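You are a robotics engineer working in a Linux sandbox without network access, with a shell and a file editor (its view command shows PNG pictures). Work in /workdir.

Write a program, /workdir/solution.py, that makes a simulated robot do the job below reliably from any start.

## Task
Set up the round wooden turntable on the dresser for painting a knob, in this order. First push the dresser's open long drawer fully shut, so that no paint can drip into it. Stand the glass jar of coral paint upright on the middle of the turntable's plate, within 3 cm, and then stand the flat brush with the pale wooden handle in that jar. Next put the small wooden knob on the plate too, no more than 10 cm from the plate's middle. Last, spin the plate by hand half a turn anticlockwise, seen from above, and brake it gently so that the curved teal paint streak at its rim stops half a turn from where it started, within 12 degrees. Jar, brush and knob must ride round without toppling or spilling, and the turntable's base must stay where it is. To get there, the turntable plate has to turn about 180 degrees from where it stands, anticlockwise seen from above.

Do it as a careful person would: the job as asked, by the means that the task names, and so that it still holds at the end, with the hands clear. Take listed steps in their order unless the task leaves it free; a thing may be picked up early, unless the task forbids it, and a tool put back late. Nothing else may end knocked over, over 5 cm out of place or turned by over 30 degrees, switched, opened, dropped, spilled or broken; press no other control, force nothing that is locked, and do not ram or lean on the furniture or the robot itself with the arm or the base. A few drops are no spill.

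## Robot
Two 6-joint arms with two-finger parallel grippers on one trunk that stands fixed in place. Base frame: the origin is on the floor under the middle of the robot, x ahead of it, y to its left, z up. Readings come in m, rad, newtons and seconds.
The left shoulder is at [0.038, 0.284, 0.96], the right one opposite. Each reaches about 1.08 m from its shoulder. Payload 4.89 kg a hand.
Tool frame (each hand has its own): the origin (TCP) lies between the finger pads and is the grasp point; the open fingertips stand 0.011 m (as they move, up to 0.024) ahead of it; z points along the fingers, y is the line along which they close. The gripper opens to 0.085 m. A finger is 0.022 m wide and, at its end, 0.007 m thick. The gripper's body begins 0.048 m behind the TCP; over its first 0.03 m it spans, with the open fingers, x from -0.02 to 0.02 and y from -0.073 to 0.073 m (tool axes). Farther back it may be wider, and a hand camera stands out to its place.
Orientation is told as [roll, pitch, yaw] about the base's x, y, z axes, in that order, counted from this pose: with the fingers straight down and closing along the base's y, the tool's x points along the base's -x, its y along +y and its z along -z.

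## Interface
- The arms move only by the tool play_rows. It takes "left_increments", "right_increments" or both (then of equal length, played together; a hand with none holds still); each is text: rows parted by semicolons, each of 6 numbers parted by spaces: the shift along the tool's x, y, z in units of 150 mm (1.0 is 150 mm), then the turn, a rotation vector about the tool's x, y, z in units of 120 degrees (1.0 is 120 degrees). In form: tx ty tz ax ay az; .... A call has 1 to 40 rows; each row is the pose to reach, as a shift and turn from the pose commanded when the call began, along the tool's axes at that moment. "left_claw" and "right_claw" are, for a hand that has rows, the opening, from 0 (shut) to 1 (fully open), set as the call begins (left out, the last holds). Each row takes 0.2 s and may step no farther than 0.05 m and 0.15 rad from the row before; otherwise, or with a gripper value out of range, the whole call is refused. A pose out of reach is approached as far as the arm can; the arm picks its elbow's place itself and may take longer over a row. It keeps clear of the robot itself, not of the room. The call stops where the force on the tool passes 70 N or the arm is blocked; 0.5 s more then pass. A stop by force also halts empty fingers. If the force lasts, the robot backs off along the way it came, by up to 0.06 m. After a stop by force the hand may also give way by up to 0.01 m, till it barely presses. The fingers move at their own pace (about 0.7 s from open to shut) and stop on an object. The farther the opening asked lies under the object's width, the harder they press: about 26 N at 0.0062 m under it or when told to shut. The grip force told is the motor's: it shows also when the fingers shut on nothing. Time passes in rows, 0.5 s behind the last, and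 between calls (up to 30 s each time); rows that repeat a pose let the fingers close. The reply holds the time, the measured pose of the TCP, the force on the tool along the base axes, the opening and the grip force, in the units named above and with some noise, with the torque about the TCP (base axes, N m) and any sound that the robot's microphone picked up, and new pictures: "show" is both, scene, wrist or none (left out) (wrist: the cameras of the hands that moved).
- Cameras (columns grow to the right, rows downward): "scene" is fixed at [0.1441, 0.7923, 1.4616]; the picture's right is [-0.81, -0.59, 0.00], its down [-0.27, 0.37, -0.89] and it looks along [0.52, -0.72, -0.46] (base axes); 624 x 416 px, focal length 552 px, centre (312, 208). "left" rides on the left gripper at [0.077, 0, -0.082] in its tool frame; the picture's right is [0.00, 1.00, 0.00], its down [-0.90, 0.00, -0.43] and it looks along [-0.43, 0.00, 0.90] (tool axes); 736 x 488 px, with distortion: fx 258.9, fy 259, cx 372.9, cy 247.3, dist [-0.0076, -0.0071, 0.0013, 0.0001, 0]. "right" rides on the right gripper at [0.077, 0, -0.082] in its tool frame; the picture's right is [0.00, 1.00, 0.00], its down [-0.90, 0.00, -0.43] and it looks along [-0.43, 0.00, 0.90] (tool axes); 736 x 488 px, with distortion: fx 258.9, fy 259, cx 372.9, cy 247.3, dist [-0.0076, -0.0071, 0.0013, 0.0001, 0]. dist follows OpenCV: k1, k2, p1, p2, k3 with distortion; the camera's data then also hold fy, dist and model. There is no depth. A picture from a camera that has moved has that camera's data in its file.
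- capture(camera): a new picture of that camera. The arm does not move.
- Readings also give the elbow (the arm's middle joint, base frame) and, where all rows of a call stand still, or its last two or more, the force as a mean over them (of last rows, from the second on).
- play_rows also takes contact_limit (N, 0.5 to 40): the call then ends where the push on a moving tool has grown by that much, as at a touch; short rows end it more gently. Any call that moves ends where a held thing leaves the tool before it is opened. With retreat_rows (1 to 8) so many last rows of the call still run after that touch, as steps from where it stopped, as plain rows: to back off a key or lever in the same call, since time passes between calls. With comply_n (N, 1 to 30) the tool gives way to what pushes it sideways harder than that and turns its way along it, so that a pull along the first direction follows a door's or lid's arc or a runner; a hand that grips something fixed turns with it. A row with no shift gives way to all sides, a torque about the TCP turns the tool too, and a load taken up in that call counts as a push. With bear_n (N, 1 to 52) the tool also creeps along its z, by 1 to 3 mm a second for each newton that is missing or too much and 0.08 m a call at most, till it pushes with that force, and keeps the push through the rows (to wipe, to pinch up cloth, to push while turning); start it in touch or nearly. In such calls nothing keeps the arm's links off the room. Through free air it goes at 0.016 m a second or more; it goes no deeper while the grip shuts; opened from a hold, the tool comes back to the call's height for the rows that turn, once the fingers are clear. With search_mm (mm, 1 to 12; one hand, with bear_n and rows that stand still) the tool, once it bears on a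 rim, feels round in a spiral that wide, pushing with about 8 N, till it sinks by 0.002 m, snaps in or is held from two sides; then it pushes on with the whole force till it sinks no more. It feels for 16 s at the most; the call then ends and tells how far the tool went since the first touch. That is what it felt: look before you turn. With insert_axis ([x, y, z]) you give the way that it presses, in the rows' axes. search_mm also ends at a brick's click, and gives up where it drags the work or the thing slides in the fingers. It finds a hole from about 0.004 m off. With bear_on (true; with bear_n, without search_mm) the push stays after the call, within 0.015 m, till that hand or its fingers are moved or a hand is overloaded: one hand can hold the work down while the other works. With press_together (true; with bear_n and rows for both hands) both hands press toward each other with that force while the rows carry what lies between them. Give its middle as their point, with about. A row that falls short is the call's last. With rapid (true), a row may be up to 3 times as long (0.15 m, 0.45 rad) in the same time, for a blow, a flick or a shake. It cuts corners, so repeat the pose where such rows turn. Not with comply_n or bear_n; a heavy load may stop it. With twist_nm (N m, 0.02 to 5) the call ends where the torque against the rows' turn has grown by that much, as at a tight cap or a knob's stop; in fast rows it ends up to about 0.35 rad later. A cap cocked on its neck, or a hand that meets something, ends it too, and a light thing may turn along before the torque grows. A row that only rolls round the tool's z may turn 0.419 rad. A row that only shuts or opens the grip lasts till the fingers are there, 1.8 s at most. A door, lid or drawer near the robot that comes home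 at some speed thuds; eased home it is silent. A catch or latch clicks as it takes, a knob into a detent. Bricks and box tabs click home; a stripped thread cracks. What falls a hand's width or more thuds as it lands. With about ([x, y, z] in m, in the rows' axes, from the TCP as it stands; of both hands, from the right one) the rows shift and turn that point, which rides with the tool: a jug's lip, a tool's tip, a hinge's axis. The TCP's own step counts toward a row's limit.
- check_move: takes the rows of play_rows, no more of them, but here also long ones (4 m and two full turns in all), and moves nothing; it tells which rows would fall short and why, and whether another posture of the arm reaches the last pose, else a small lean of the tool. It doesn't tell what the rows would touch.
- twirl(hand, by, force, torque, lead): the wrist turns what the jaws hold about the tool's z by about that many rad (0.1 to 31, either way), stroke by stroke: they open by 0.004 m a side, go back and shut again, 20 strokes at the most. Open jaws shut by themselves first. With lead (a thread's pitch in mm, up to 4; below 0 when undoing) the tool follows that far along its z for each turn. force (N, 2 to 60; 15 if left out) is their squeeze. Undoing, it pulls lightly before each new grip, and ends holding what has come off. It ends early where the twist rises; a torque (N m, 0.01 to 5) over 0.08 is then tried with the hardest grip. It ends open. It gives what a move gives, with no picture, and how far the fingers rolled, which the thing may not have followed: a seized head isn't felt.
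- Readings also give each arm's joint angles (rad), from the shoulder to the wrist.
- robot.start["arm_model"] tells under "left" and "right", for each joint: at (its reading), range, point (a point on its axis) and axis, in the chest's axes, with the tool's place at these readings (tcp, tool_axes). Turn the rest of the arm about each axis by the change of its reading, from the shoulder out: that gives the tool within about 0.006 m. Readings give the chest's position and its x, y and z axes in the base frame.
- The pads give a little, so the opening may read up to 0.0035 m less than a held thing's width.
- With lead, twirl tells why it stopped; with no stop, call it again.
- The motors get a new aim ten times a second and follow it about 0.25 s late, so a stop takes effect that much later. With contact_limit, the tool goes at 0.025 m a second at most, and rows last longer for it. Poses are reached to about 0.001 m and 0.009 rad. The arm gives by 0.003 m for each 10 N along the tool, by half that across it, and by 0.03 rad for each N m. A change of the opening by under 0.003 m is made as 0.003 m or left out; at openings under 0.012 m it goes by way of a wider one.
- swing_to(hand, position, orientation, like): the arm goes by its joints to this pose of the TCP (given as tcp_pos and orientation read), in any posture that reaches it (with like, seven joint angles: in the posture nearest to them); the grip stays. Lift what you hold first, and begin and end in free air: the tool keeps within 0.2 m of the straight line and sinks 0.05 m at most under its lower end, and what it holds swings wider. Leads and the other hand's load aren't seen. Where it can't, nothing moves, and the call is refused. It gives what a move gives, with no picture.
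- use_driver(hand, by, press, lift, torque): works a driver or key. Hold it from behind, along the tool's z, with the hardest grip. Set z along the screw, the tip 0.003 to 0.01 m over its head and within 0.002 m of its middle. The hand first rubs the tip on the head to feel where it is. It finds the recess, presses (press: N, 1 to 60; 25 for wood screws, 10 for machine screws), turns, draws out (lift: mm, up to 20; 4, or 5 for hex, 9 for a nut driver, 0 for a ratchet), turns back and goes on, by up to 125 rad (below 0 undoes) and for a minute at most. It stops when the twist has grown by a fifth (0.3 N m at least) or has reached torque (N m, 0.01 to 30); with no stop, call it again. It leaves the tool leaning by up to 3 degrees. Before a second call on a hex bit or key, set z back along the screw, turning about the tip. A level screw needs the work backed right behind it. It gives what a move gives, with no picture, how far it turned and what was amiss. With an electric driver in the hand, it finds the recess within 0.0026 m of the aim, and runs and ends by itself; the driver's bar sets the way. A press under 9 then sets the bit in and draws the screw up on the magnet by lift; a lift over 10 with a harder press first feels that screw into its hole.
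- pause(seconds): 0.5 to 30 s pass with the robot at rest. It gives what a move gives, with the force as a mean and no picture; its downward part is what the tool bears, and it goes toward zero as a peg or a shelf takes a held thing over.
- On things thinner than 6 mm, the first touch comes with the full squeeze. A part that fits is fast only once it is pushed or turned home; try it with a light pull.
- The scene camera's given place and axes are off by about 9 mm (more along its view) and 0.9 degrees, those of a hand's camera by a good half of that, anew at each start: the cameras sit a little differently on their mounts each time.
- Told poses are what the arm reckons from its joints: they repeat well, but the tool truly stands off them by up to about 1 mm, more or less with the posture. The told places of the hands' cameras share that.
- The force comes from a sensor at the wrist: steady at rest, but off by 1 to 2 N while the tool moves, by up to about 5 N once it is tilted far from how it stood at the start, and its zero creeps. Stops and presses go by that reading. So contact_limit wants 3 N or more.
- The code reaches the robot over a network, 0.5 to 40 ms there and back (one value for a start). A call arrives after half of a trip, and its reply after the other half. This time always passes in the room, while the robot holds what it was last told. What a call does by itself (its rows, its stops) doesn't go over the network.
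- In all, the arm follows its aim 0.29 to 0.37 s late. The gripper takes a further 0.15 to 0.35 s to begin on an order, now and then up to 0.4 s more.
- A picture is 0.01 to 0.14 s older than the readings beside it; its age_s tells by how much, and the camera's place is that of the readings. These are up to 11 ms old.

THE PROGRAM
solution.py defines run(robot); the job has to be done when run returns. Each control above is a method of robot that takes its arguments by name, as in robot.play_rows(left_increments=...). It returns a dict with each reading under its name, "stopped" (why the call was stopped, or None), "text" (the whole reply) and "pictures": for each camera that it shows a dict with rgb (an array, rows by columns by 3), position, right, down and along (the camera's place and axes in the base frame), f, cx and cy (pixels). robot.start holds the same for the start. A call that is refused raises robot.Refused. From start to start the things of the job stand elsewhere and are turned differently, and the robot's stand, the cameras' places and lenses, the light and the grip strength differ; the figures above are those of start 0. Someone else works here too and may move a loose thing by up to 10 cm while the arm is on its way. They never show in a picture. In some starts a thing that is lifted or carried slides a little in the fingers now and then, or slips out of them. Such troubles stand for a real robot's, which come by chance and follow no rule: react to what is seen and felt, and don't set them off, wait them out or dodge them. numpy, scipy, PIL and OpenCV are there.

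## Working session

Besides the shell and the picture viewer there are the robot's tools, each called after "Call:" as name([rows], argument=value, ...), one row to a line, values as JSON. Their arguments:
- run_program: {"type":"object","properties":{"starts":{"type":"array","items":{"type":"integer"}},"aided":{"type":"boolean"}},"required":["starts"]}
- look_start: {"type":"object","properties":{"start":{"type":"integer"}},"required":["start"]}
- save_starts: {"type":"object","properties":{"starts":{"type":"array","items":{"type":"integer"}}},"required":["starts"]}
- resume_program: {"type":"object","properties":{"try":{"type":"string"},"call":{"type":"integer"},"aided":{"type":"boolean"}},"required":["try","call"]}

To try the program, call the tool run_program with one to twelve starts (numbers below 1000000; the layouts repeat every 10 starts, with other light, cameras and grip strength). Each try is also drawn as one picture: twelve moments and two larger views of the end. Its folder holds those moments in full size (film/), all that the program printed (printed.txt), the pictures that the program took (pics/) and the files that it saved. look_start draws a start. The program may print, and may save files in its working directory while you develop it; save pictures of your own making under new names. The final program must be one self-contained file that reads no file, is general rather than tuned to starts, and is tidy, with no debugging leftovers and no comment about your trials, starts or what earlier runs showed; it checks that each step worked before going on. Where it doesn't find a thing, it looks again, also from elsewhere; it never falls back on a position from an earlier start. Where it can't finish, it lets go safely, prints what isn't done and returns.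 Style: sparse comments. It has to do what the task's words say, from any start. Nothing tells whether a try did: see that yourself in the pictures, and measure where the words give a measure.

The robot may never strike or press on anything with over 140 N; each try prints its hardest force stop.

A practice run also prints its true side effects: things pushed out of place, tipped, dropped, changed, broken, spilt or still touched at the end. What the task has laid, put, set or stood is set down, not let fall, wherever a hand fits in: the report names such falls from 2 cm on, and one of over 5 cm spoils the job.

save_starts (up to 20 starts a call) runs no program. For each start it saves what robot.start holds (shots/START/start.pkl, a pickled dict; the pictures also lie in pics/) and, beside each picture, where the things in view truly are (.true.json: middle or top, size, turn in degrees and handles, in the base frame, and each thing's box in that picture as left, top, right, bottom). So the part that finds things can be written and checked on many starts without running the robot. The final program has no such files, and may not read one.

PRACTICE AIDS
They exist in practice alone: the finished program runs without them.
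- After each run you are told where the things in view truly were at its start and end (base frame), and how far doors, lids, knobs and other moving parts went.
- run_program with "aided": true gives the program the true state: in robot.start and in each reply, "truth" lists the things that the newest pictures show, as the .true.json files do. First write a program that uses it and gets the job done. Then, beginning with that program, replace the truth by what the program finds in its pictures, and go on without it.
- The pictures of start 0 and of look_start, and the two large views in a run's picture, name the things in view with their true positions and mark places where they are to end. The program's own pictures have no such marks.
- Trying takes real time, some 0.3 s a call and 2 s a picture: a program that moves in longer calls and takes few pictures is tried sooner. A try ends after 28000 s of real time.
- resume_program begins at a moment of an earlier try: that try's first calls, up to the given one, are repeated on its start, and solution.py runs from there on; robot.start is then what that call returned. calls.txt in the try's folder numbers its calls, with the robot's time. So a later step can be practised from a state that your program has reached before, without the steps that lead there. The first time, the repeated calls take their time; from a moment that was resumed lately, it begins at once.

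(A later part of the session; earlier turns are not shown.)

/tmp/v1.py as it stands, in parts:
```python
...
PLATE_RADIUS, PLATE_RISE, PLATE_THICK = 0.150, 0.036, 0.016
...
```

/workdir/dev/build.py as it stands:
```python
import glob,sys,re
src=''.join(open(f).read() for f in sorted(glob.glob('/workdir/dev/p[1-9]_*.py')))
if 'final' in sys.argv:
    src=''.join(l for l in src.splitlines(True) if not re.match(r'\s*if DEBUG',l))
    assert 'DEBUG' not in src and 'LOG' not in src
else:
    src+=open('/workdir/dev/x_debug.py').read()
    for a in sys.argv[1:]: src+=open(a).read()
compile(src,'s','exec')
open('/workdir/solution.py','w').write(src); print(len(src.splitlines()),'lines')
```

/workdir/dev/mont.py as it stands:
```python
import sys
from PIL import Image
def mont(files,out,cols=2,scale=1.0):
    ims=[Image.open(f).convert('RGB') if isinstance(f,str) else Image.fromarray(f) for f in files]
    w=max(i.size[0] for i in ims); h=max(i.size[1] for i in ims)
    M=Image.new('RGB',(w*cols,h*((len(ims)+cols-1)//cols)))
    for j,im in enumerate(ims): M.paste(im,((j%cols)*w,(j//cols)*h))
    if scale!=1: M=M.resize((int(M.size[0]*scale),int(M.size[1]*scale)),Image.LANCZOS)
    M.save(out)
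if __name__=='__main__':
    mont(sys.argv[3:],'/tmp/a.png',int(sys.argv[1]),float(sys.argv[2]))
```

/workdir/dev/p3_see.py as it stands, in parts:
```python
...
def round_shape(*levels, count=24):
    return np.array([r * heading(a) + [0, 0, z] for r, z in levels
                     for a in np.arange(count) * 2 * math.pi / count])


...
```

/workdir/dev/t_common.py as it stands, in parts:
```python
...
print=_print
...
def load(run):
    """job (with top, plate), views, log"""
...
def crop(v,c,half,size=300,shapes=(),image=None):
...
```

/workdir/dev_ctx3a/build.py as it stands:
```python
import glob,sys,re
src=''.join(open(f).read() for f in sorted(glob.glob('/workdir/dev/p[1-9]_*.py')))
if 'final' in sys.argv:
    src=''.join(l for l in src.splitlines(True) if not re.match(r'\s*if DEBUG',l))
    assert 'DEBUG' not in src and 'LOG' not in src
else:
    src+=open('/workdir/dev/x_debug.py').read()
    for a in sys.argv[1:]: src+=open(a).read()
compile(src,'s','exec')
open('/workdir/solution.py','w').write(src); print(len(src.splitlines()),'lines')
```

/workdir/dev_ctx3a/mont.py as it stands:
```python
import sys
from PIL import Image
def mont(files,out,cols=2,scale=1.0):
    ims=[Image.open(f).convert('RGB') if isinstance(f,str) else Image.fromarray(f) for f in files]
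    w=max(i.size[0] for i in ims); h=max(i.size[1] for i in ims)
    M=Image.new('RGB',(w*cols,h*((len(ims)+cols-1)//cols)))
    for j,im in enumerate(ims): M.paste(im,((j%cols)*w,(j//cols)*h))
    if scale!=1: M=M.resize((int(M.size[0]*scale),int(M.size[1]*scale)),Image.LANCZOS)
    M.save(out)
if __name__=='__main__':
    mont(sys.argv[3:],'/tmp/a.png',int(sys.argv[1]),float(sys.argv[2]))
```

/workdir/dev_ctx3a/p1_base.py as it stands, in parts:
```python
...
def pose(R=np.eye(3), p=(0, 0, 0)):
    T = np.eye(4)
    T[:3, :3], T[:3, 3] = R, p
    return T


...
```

```bash
cd /workdir/dev; python3 build.py; export OMP_NUM_THREADS=1; python3 t_mc.py jar "range(10,110)"; python3 t_mc.py jar "range(10,50)" way;  python3 t_mc.py knob "range(10,110)"; python3 t_mc.py knob "range(10,70)" way,lie; python3 t_mc.py knob "range(10,70)" plate,lie;
```

```text
1821 lines
jar  100 direct 100 none 0
jar way 40 direct 40 none 0
11 tx 0.71 rel [0.15 0.1 ] yaw 0 gap 0.010: NONE 0s
61 tx 0.71 rel [0.18 0.06] yaw 0 gap 0.018: NONE 0s
knob  100 direct 98 none 2
31 tx 0.71 rel [0.14 0.11] yaw 20 gap 0.025: NONE 0s
41 tx 0.71 rel [0.1  0.13] yaw 11 gap 0.012: NONE 0s
42 tx 0.76 rel [-0.04  0.18] yaw -54 gap 0.003: NONE 0s
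knob way,lie 60 direct 48 none 3
11 tx 0.71 rel [0.02 0.05] yaw 12 gap -0.102: NONE 0s
13 tx 0.76 rel [0.05 0.04] yaw 19 gap -0.086: NONE 0s
15 tx 0.76 rel [0.07 0.06] yaw -46 gap -0.074: NONE 0s
19 tx 0.71 rel [0.07 0.01] yaw 12 gap -0.083: NONE 0s
21 tx 0.71 rel [-0.03 -0.07] yaw 33 gap -0.104: NONE 0s
23 tx 0.76 rel [-0.02 -0.06] yaw -17 gap -0.098: NONE 0s
30 tx 0.71 rel [ 0.06 -0.07] yaw -12 gap -0.062: NONE 0s
33 tx 0.76 rel [-0.03 -0.07] yaw 144 gap -0.089: NONE 0s
38 tx 0.66 rel [0.09 0.02] yaw 15 gap -0.060: NONE 0s
40 tx 0.71 rel [-0.01 -0.07] yaw 9 gap -0.103: NONE 0s
42 tx 0.76 rel [0.07 0.06] yaw 31 gap -0.056: NONE 0s
47 tx 0.66 rel [0.07 0.02] yaw 128 gap -0.100: NONE 0s
51 tx 0.71 rel [ 0.05 -0.07] yaw 86 gap -0.094: NONE 0s
52 tx 0.76 rel [0.06 0.03] yaw 0 gap -0.087: NONE 0s
55 tx 0.76 rel [-0.08 -0.01] yaw -57 gap -0.092: NONE 0s
57 tx 0.66 rel [-0.08  0.02] yaw 62 gap -0.083: NONE 0s
58 tx 0.66 rel [ 0.06 -0.04] yaw 56 gap -0.091: NONE 0s
60 tx 0.71 rel [ 0.14 -0.02] yaw -139 gap -0.040: NONE 0s
62 tx 0.76 rel [-0.   -0.08] yaw 11 gap -0.087: NONE 0s
64 tx 0.71 rel [ 0.07 -0.03] yaw 33 gap -0.082: NONE 0s
65 tx 0.76 rel [0.08 0.04] yaw -121 gap -0.094: NONE 0s
69 tx 0.71 rel [-0.01 -0.05] yaw -44 gap -0.103: NONE 0s
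knob plate,lie 60 direct 20 none 22
```

Call:
run_program(starts=[0,6], aided=true)

```text
start 0: the program ran to its end; ended at 210 s after 121 calls; force stops 0; side effects: none; picture: runs/011_start0/film.png
truly, at the start (base frame, m): middle dresser drawer middle [0.688, 0.0, 0.544], slid to 0.1 (shut 0.0, open 0.3); mixing jar middle [1.026, 0.295, 0.948], turned 147.0 degrees; turntable top [0.71, 0.0, 0.941], turned -90.0 degrees; flat brush middle [0.97, -0.151, 0.913], turned -37.0 degrees; wooden knob middle [0.769, 0.457, 0.92], turned -159.0 degrees; turntable plate middle [0.71, 0.0, 0.933], turned to -0.0 degrees (shut 0.0, open 360.0)
truly, at the end (base frame, m): middle dresser drawer middle [0.788, 0.0, 0.544], slid to -0.0 (shut 0.0, open 0.3); mixing jar middle [0.712, -0.004, 0.984], turned -63.0 degrees; turntable top [0.71, 0.0, 0.941], turned 91.0 degrees; flat brush middle [0.679, -0.018, 1.034], turned 23.0 degrees; wooden knob middle [0.775, -0.043, 0.956], turned -13.0 degrees; turntable plate middle [0.71, 0.0, 0.933], turned to 181.3 degrees (shut 0.0, open 360.0)
truly, parts that move: middle dresser drawer slides from 0 (shut) to 300 (open) mm: 100 at the start, -0 to 100 on the way, -0 at the end; turntable plate turns from 0 (shut) to 360 (open) degrees: -0 at the start, -0 to 181.5 on the way, 181.3 at the end; right top drawer pull turns from 0 (shut) to 100 (open) degrees: 0 at the start, 0 to 0 on the way, 0 at the end; left top drawer pull turns from 0 (shut) to 100 (open) degrees: 0 at the start, 0 to 0 on the way, 0 at the end; right top dresser drawer slides from 0 (shut) to 300 (open) mm: 0 at the start, 0 to 0 on the way, 0 at the end; left top dresser drawer slides from 0 (shut) to 300 (open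) mm: 0 at the start, 0 to 0 on the way, 0 at the end; right middle drawer pull turns from 0 (shut) to 100 (open) degrees: 0 at the start, 0 to 0 on the way, 0 at the end; left middle drawer pull turns from 0 (shut) to 100 (open) degrees: 0 at the start, 0 to 0 on the way, 0 at the end

start 6: the program ran to its end; ended at 239 s after 134 calls; force stops 0; side effects: none; picture: runs/011_start6/film.png
truly, at the start (base frame, m): middle dresser drawer middle [0.638, 0.0, 0.544], slid to 0.1 (shut 0.0, open 0.3); mixing jar middle [0.803, 0.405, 0.948], turned 0.0 degrees; turntable top [0.66, 0.0, 0.941], turned -90.0 degrees; flat brush middle [0.836, -0.059, 0.913], turned -99.0 degrees; wooden knob middle [0.783, 0.316, 0.92], turned 74.0 degrees; turntable plate middle [0.66, 0.0, 0.933], turned to -0.0 degrees (shut 0.0, open 360.0)
truly, at the end (base frame, m): middle dresser drawer middle [0.738, 0.0, 0.544], slid to -0.0 (shut 0.0, open 0.3); mixing jar middle [0.657, 0.001, 0.984], turned 147.0 degrees; turntable top [0.66, 0.0, 0.941], turned 89.0 degrees; flat brush middle [0.628, -0.022, 1.034], turned 38.0 degrees; wooden knob middle [0.722, -0.046, 0.956], turned -134.0 degrees; turntable plate middle [0.66, 0.0, 0.933], turned to 179.4 degrees (shut 0.0, open 360.0)
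truly, parts that move: middle dresser drawer slides from 0 (shut) to 300 (open) mm: 100 at the start, -0 to 100 on the way, -0 at the end; turntable plate turns from 0 (shut) to 360 (open) degrees: -0 at the start, -0 to 179.4 on the way, 179.4 at the end; right top drawer pull turns from 0 (shut) to 100 (open) degrees: 0 at the start, 0 to 0 on the way, 0 at the end; left top drawer pull turns from 0 (shut) to 100 (open) degrees: 0 at the start, 0 to 0 on the way, 0 at the end; left top dresser drawer slides from 0 (shut) to 300 (open) mm: 0 at the start, 0 to 0 on the way, 0 at the end; right top dresser drawer slides from 0 (shut) to 300 (open) mm: 0 at the start, 0 to 0 on the way, 0 at the end; right middle drawer pull turns from 0 (shut) to 100 (open) degrees: 0 at the start, 0 to 0 on the way, 0 at the end; left middle drawer pull turns from 0 (shut) to 100 (open) degrees: 0 at the start, 0 to 0 on the way, 0 at the end
Trying again: the brush slipped out of the fingers.
```

```bash
cd /workdir/runs; grep -v "^     \." 011_start6/trace.txt | cut -c1-190 | sed -n '14,200p'
```

```text
   spot jar [0.8005 0.4014 0.9059] 0.979
   fit jar [0.9099] [0.9997]
  FOUND jar [0.803 0.405 0.948] 0 0 err [-0.  0.  0.] true yaw/tilt 0.0 0 pic 9
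   spot brush [ 0.8365 -0.0576  0.9139] 0.715
   fit brush [0.8923 0.7282 0.7206 0.8797] [0.9583 0.9992 0.9969 1.005 ]
  FOUND brush [ 0.837 -0.056  0.914] -99 0 err [1. 3. 1.] true yaw/tilt -99.0 0 pic 9
   spot knob [0.7825 0.3174 0.9059] 0.694
   fit knob [0.5998 0.2744] [1. 1.] 0.984 [(0, 263)]
  FOUND knob [0.783 0.316 0.921] 0 0 err [-0.  0.  1.] true yaw/tilt 74.0 0 pic 9
Done: look over the dresser
  drawer [-0.052 -0.25 ] 0.672 left (0.02, -0.0, 0.2792526803190927)
  drawer pushed 0.011 0.006 [-28.6   2.5   0.8]
    pic 10 left ['run', 'run', 'shut_drawer']
    pic 11 right ['run', 'run', 'shut_drawer']
Done: shut the drawer
  PLAN jar left cost 0.57 grip 0.33 tilt 10 yaw 9 open 0.03 held [-0.007  0.037  0.078] -> tilt 10 yaw -25 [ 0.66  -0.     0.942] axis z 1.00 [2, 1, 2]
    pic 12 left ['fetch', 'pick', 'recheck']
   fit jar [0.9562] [0.9996]
  FOUND jar [0.803 0.404 0.948] 0 0 err [ 0. -1.  0.] true yaw/tilt 0.0 0 pic 12
    pic 13 left ['fetch', 'pick', 'recheck']
   fit jar [0.8646] [0.9502]
  FOUND jar [0.802 0.404 0.948] 0 0 err [-1. -1.  0.] true yaw/tilt 0.0 0 pic 13
  set down jar [0.     0.     2.9136]
    pic 14 left ['review', 'inspect', 'watch']
    pic 15 right ['review', 'inspect', 'watch']
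  plate [-1.    0.25  0.  ]
   fit jar [0.9808] [1.]
  FOUND jar [ 0.662 -0.001  0.984] -34 0 err [-1. -0.  0.] true yaw/tilt -32.0 0 pic 15
Done: stand the jar on the plate
  PLAN brush None
  PLAN brush right cost 2.72 grip 2.33 tilt 23 yaw 81 open 0.058 held [0.058 0.    0.019] -> tilt 23 yaw 100 [ 0.873 -0.163  0.914] axis z 1.00 [2, 1, 2]
    pic 16 right ['fetch', 'pick', 'recheck']
   fit brush [0.8793 0.8968 0.9381 0.9553] [0.9993 0.9976 1.     0.9995]
  FOUND brush [ 0.836 -0.058  0.914] -99 0 err [0. 1. 1.] true yaw/tilt -99.0 0 pic 16
    pic 17 right ['fetch', 'pick', 'recheck']
   fit brush [0.8659 0.8612 0.9488 0.94  ] [1.0001 0.9996 1.0015 0.9174]
  FOUND brush [ 0.836 -0.058  0.914] -99 0 err [0. 1. 1.] true yaw/tilt -99.0 0 pic 17
Trying again: the brush slipped out of the fingers.
    pic 18 left ['tour', 'inspect', 'watch']
    pic 19 right ['tour', 'inspect', 'watch']
   brush in jar 120.0 38.0 [0.6429 0.0454 1.0502] [-1.] [0.3319]
   spot brush [ 0.8545 -0.0846  0.9139] 0.66
   fit brush [0.772  0.8281 0.6381 0.8565] [0.6275 0.994  0.9917 1.0076]
  FOUND brush [ 0.855 -0.083  0.914] -79 0 err [-0.  2.  1.] true yaw/tilt -80.0 0 pic 19
  PLAN brush right cost 1.87 grip 1.39 tilt 0 yaw 0 open 0.045 held [-0.02   0.     0.018] -> tilt 59 yaw 40 [0.686 0.019 1.043] axis z 0.52 [1, 31]
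    pic 20 right ['fetch', 'pick', 'recheck']
   fit brush [0.934  0.9633 0.7291 0.8141] [0.9981 0.9965 0.9408 0.8797]
  FOUND brush [ 0.855 -0.085  0.914] -79 0 err [ 0. -0.  1.] true yaw/tilt -80.0 0 pic 20
    pic 21 right ['fetch', 'pick', 'recheck']
   fit brush [0.9263 0.953  0.5772 0.8167] [0.9999 0.9921 0.855  0.7965]
  FOUND brush [ 0.855 -0.086  0.914] -80 0 err [-0. -1.  1.] true yaw/tilt -80.0 0 pic 21
    pic 22 left ['put', 'brush_has_swung', 'watch']
   in hand (0, np.float64(0.0)) [ 0.743   0.747  -0.1706  0.3818] [0.6759 0.2924 0.7078 0.6717]
  FOUND brush [0.699 0.03  1.159] -140 59 err [-2. -0.  2.] true yaw/tilt -140.0 59 pic 22
  set down brush [ 0.    -0.    -1.037]
    pic 23 left ['review', 'inspect', 'watch']
    pic 24 right ['review', 'inspect', 'watch']
  plate [-1.  0.  0.]
   fit jar [0.9735] [1.]
  FOUND jar [ 0.662 -0.001  0.984] -34 0 err [-1. -0.  0.] true yaw/tilt -32.0 0 pic 24
   brush in jar 36.0 38.0 [0.6903 0.0218 1.0363] [0.7709] [0.8258]
  FOUND brush [0.69  0.022 1.036] -141 52 err [-1. -0.  2.] true yaw/tilt -141.0 52 pic 24
Done: stand the brush in the jar
  PLAN knob left cost 0.24 grip 0.00 tilt 20 yaw 2 open 0.06 held [-0.003 -0.     0.028] -> tilt 20 yaw -25 [0.596 0.044 0.942] axis z 1.00 [2, 1, 2]
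    pic 25 left ['fetch', 'pick', 'recheck']
   fit knob [0.6669 0.5749] [1. 1.] 0.973 [(0, 80)]
  FOUND knob [0.783 0.316 0.921] 0 0 err [ 0. -0.  1.] true yaw/tilt 74.0 0 pic 25
    pic 26 left ['fetch', 'pick', 'recheck']
   fit knob [0.6022 0.4898] [1. 1.] 0.97 [(0, 119)]
  FOUND knob [0.783 0.315 0.921] 0 0 err [-0. -1.  1.] true yaw/tilt 74.0 0 pic 26
  set down knob [ 0.      0.     -0.2469]
    pic 27 left ['fetch', 'examine_knob', 'watch']
    pic 28 right ['fetch', 'examine_knob', 'watch']
   fit knob [0.363  0.1651] [1. 1.] 0.97 [(0, 71), (72, 34), (72, 31), (72, 17), (72, 37)]
  FOUND knob [0.596 0.044 0.957] 0 0 err [-1.  0.  1.] true yaw/tilt 47.0 0 pic 28
    pic 29 left ['review', 'inspect', 'watch']
    pic 30 right ['review', 'inspect', 'watch']
  plate [-1.    0.25  0.  ]
   fit jar [0.9756] [1.]
  FOUND jar [ 0.662 -0.001  0.984] -34 0 err [-1. -0.  0.] true yaw/tilt -32.0 0 pic 30
   brush in jar 36.0 38.0 [0.6912 0.0219 1.0363] [0.7917] [0.8483]
  FOUND brush [0.691 0.022 1.036] -138 52 err [ 0. -0.  2.] true yaw/tilt -141.0 52 pic 30
Done: put the knob on the plate
    pic 31 left ['tour', 'inspect', 'watch']
    pic 32 right ['tour', 'inspect', 'watch']
   marks 1 0.982 0.181
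  stroke 179.0 0.3 right [0.6151 0.1207 0.9655]
    pic 33 left ['tour', 'inspect', 'watch']
    pic 34 right ['tour', 'inspect', 'watch']
   marks 179 0.972 0.208
  turned 179.0
Done: spin the plate half a turn
    pic 35 right ['check_load', 'examine_knob', 'watch']
    pic 36 left ['check_load', 'examine_knob', 'watch']
   fit knob [0.3487 0.1628] [1. 1.] 0.993 [(0, 68), (72, 34), (72, 39), (72, 33), (72, 42)]
  FOUND knob [ 0.722 -0.046  0.957] 0 0 err [-0.  0.  1.] true yaw/tilt -134.0 0 pic 36
    pic 37 left ['review', 'inspect', 'watch']
    pic 38 right ['review', 'inspect', 'watch']
  plate [-0.75  0.5   0.  ]
   fit jar [0.9405] [0.9461]
  FOUND jar [0.656 0.001 0.984] 144 0 err [-1.  0.  0.] true yaw/tilt 147.0 0 pic 38
   brush in jar 222.0 38.0 [ 0.628  -0.0204  1.0363] [0.6059] [0.8797]
  FOUND brush [ 0.628 -0.02   1.036] 36 52 err [-0.  2.  2.] true yaw/tilt 38.0 52 pic 38
Done: see that jar, brush and knob still stand
  cpu 21.106
```

```bash
cd /workdir/runs; grep -n -A14 "pic 17 right" 011_start6/trace.txt | cut -c1-190; grep -n "" 011_start6/calls.txt | sed -n '55,66p' | cut -c1-250
```

```text
77:    pic 17 right ['fetch', 'pick', 'recheck']
78-   fit brush [0.8659 0.8612 0.9488 0.94  ] [1.0001 0.9996 1.0015 0.9174]
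79-  FOUND brush [ 0.836 -0.058  0.914] -99 0 err [0. 1. 1.] true yaw/tilt -99.0 0 pic 17
80-     . r 92.1 [ 0.825  -0.1309  0.9695] [ 0.4  0.3 -0.4] 0.0583  
81-     . r 94.7 [ 0.8278 -0.116   0.9345] [ 0.7  0.1 -0.6] 0.0581  
82-     . r 96.5 [ 0.8278 -0.1161  0.9345] [ 0.6 -0.3 -0.4] 0.0391  
83-     . r 98.1 [ 0.8538 -0.1642  0.9481] [1.4 1.8 1.5] 0.0 stopped in row 6 (right hand): the held thing left the tool; the commanded  
84-Trying again: the brush slipped out of the fingers.
85-     . r 99.5 [ 0.8538 -0.1642  0.9482] [0.6 0.9 0. ] 0.0221  
86-     . r 101.0 [ 0.8535 -0.1642  0.998 ] [ 0.6  0.3 -1.3] 0.0221  
87-     . l 103.5 [0.5595 0.1177 1.1846] [0.3 1.1 0.3] 0.0852  
88-    pic 18 left ['tour', 'inspect', 'watch']
89-     . r 107.9 [ 0.5596 -0.1204  1.1839] [ 0.9  0.1 -1.5] 0.0852  
90-    pic 19 right ['tour', 'inspect', 'watch']
91-   brush in jar 120.0 38.0 [0.6429 0.0454 1.0502] [-1.] [0.3319]
55:55 94.7 s play_rows
56:56 96.5 s play_rows
57:57 98.1 s play_rows
58:58 99.5 s play_rows
59:59 101.0 s play_rows
60:60 103.5 s play_rows
61:61 103.6 s capture
62:62 107.9 s play_rows
63:63 107.9 s capture
64:64 113.6 s play_rows
65:65 117.6 s play_rows
66:66 117.7 s capture
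```

View /workdir/runs/011_start6/film.png

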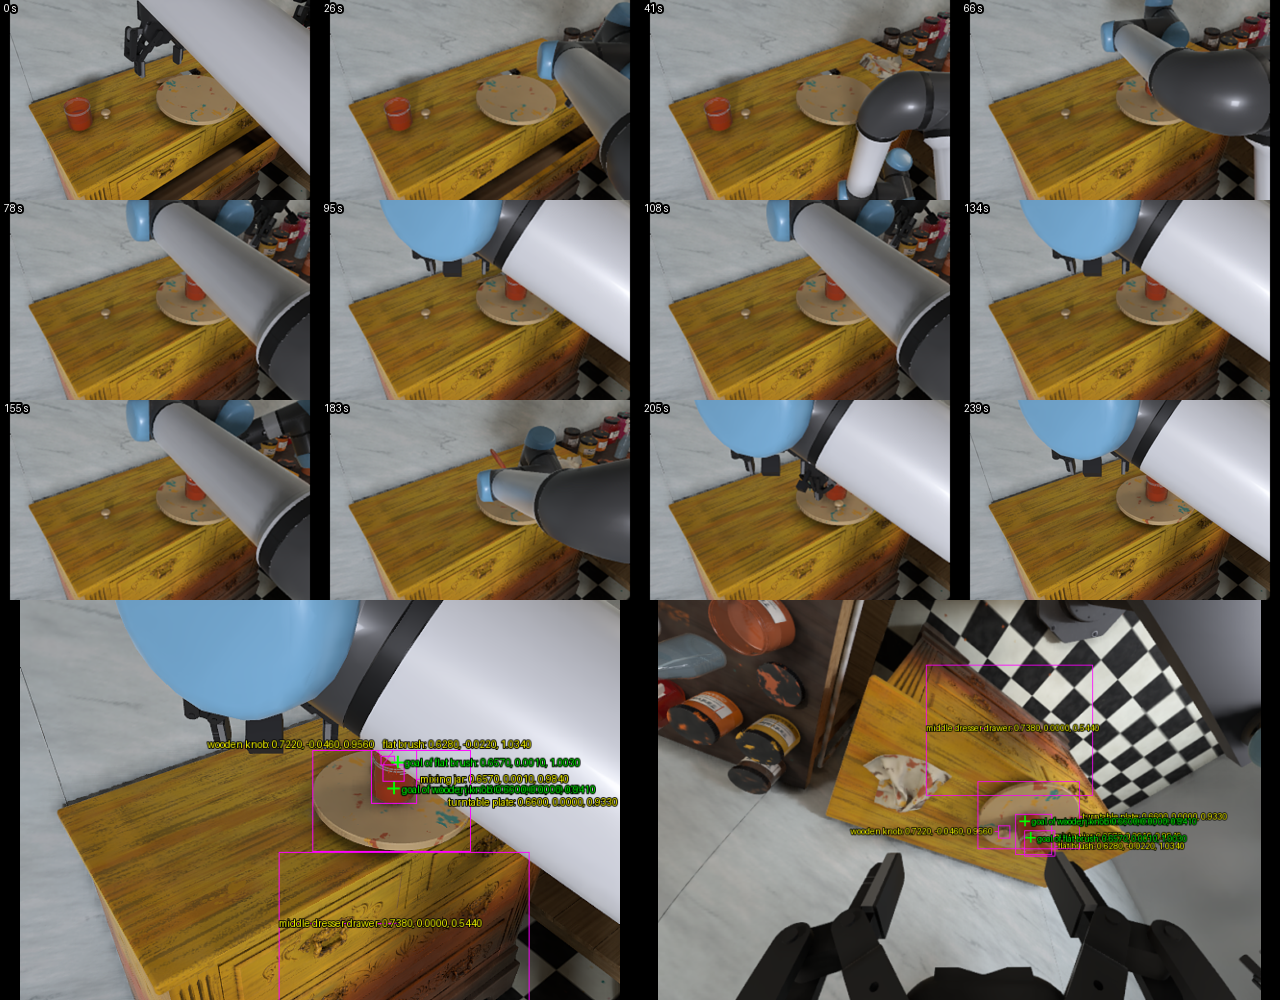

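```bash
cd /workdir/dev; cp -r /workdir/dev /workdir/dev_ctx4a; export OMP_NUM_THREADS=1; time python3 t_mc.py brush "range(10,210)"
```

```text
12 tx 0.76 rel [0.18 0.02] yaw 82 gap 0.022: NONE 4s
13 tx 0.76 rel [ 0.28 -0.05] yaw 94 gap 0.106: NONE 4s
25 tx 0.76 rel [ 0.18 -0.13] yaw -75 gap 0.004: NONE 4s
45 tx 0.76 rel [ 0.18 -0.18] yaw -67 gap 0.009: NONE 3s
55 tx 0.76 rel [ 0.23 -0.06] yaw -88 gap 0.075: NONE 3s
62 tx 0.76 rel [ 0.24 -0.09] yaw 103 gap 0.046: NONE 4s
96 tx 0.66 rel [ 0.32 -0.11] yaw 83 gap 0.156: NONE 4s
105 tx 0.76 rel [0.2  0.04] yaw 74 gap 0.021: NONE 3s
112 tx 0.76 rel [ 0.28 -0.05] yaw -74 gap 0.101: NONE 3s
115 tx 0.76 rel [ 0.21 -0.16] yaw -64 gap 0.027: NONE 3s
124 tx 0.71 rel [ 0.26 -0.08] yaw -90 gap 0.107: NONE 4s
145 tx 0.76 rel [ 0.25 -0.14] yaw -82 gap 0.085: NONE 3s
175 tx 0.76 rel [ 0.2  -0.15] yaw 113 gap 0.009: NONE 3s
183 tx 0.76 rel [ 0.26 -0.1 ] yaw 130 gap 0.027: NONE 3s
193 tx 0.76 rel [ 0.24 -0.08] yaw -89 gap 0.083: NONE 3s
208 tx 0.66 rel [ 0.3 -0. ] yaw -94 gap 0.129: NONE 4s
brush  200 direct 139 none 16
real	2m57.266s
user	5m38.605s
sys	0m6.939s
```

```bash
cd /workdir/dev; cat > t8.py <<'E'
from t_common import *
j,V,L=load('011_start6'); S=j.scene
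ims=[]
for k in (8,9,0,1):
    ims.append(crop(V[k],S.plate-Z*.02,.2,420,[(pose(p=S.plate-Z*PLATE_RISE),[(round_shape((r,0),(r,.001),count=48),'')],c) for r,c in ((.10,(0,255,0)),(.125,(255,0,255)))]))
cv2.imwrite('/tmp/o.png',np.hstack(ims)[...,::-1])
E
python3 t8.py; python3 - <<'E'
import json
for t in json.load(open('/workdir/shots/6/pics/000_scene.true.json'))['things']: print(t)
E
```

```text
{'name': 'middle dresser drawer', 'centre': [0.638, 0.0, 0.544], 'handles': [[0.453, -0.224, 0.538], [0.453, 0.224, 0.538]], 'moves': 'slides', 'axis': [-1.0, 0.0, 0.0], 'now': 0.1, 'shut_open': [0.0, 0.3], 'box': [269, 260, 562, 416]}
{'name': 'mixing jar', 'centre': [0.803, 0.405, 0.948], 'size': [0.084, 0.082, 0.085], 'yaw': 0.0, 'tilt': 0, 'foot_top_z': [0.905, 0.99], 'box': [111, 202, 172, 273]}
{'name': 'turntable', 'top': [0.66, 0.0, 0.941], 'size': [0.21, 0.21], 'yaw': -90.0}
{'name': 'flat brush', 'centre': [0.836, -0.059, 0.913], 'size': [0.214, 0.041, 0.016], 'yaw': -99.0, 'tilt': 0, 'foot_top_z': [0.905, 0.921], 'box': [304, 142, 398, 174]}
{'name': 'wooden knob', 'centre': [0.783, 0.316, 0.92], 'size': [0.034, 0.034, 0.03], 'yaw': 74.0, 'tilt': 0, 'foot_top_z': [0.905, 0.935], 'box': [189, 226, 209, 248]}
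{'name': 'turntable plate', 'centre': [0.66, 0.0, 0.933], 'moves': 'turns', 'axis': [0.0, 0.0, 1.0], 'pivot': [0.66, 0.0, 0.905], 'now': -0.0, 'shut_open': [0.0, 360.0], 'box': [304, 155, 471, 261]}
```

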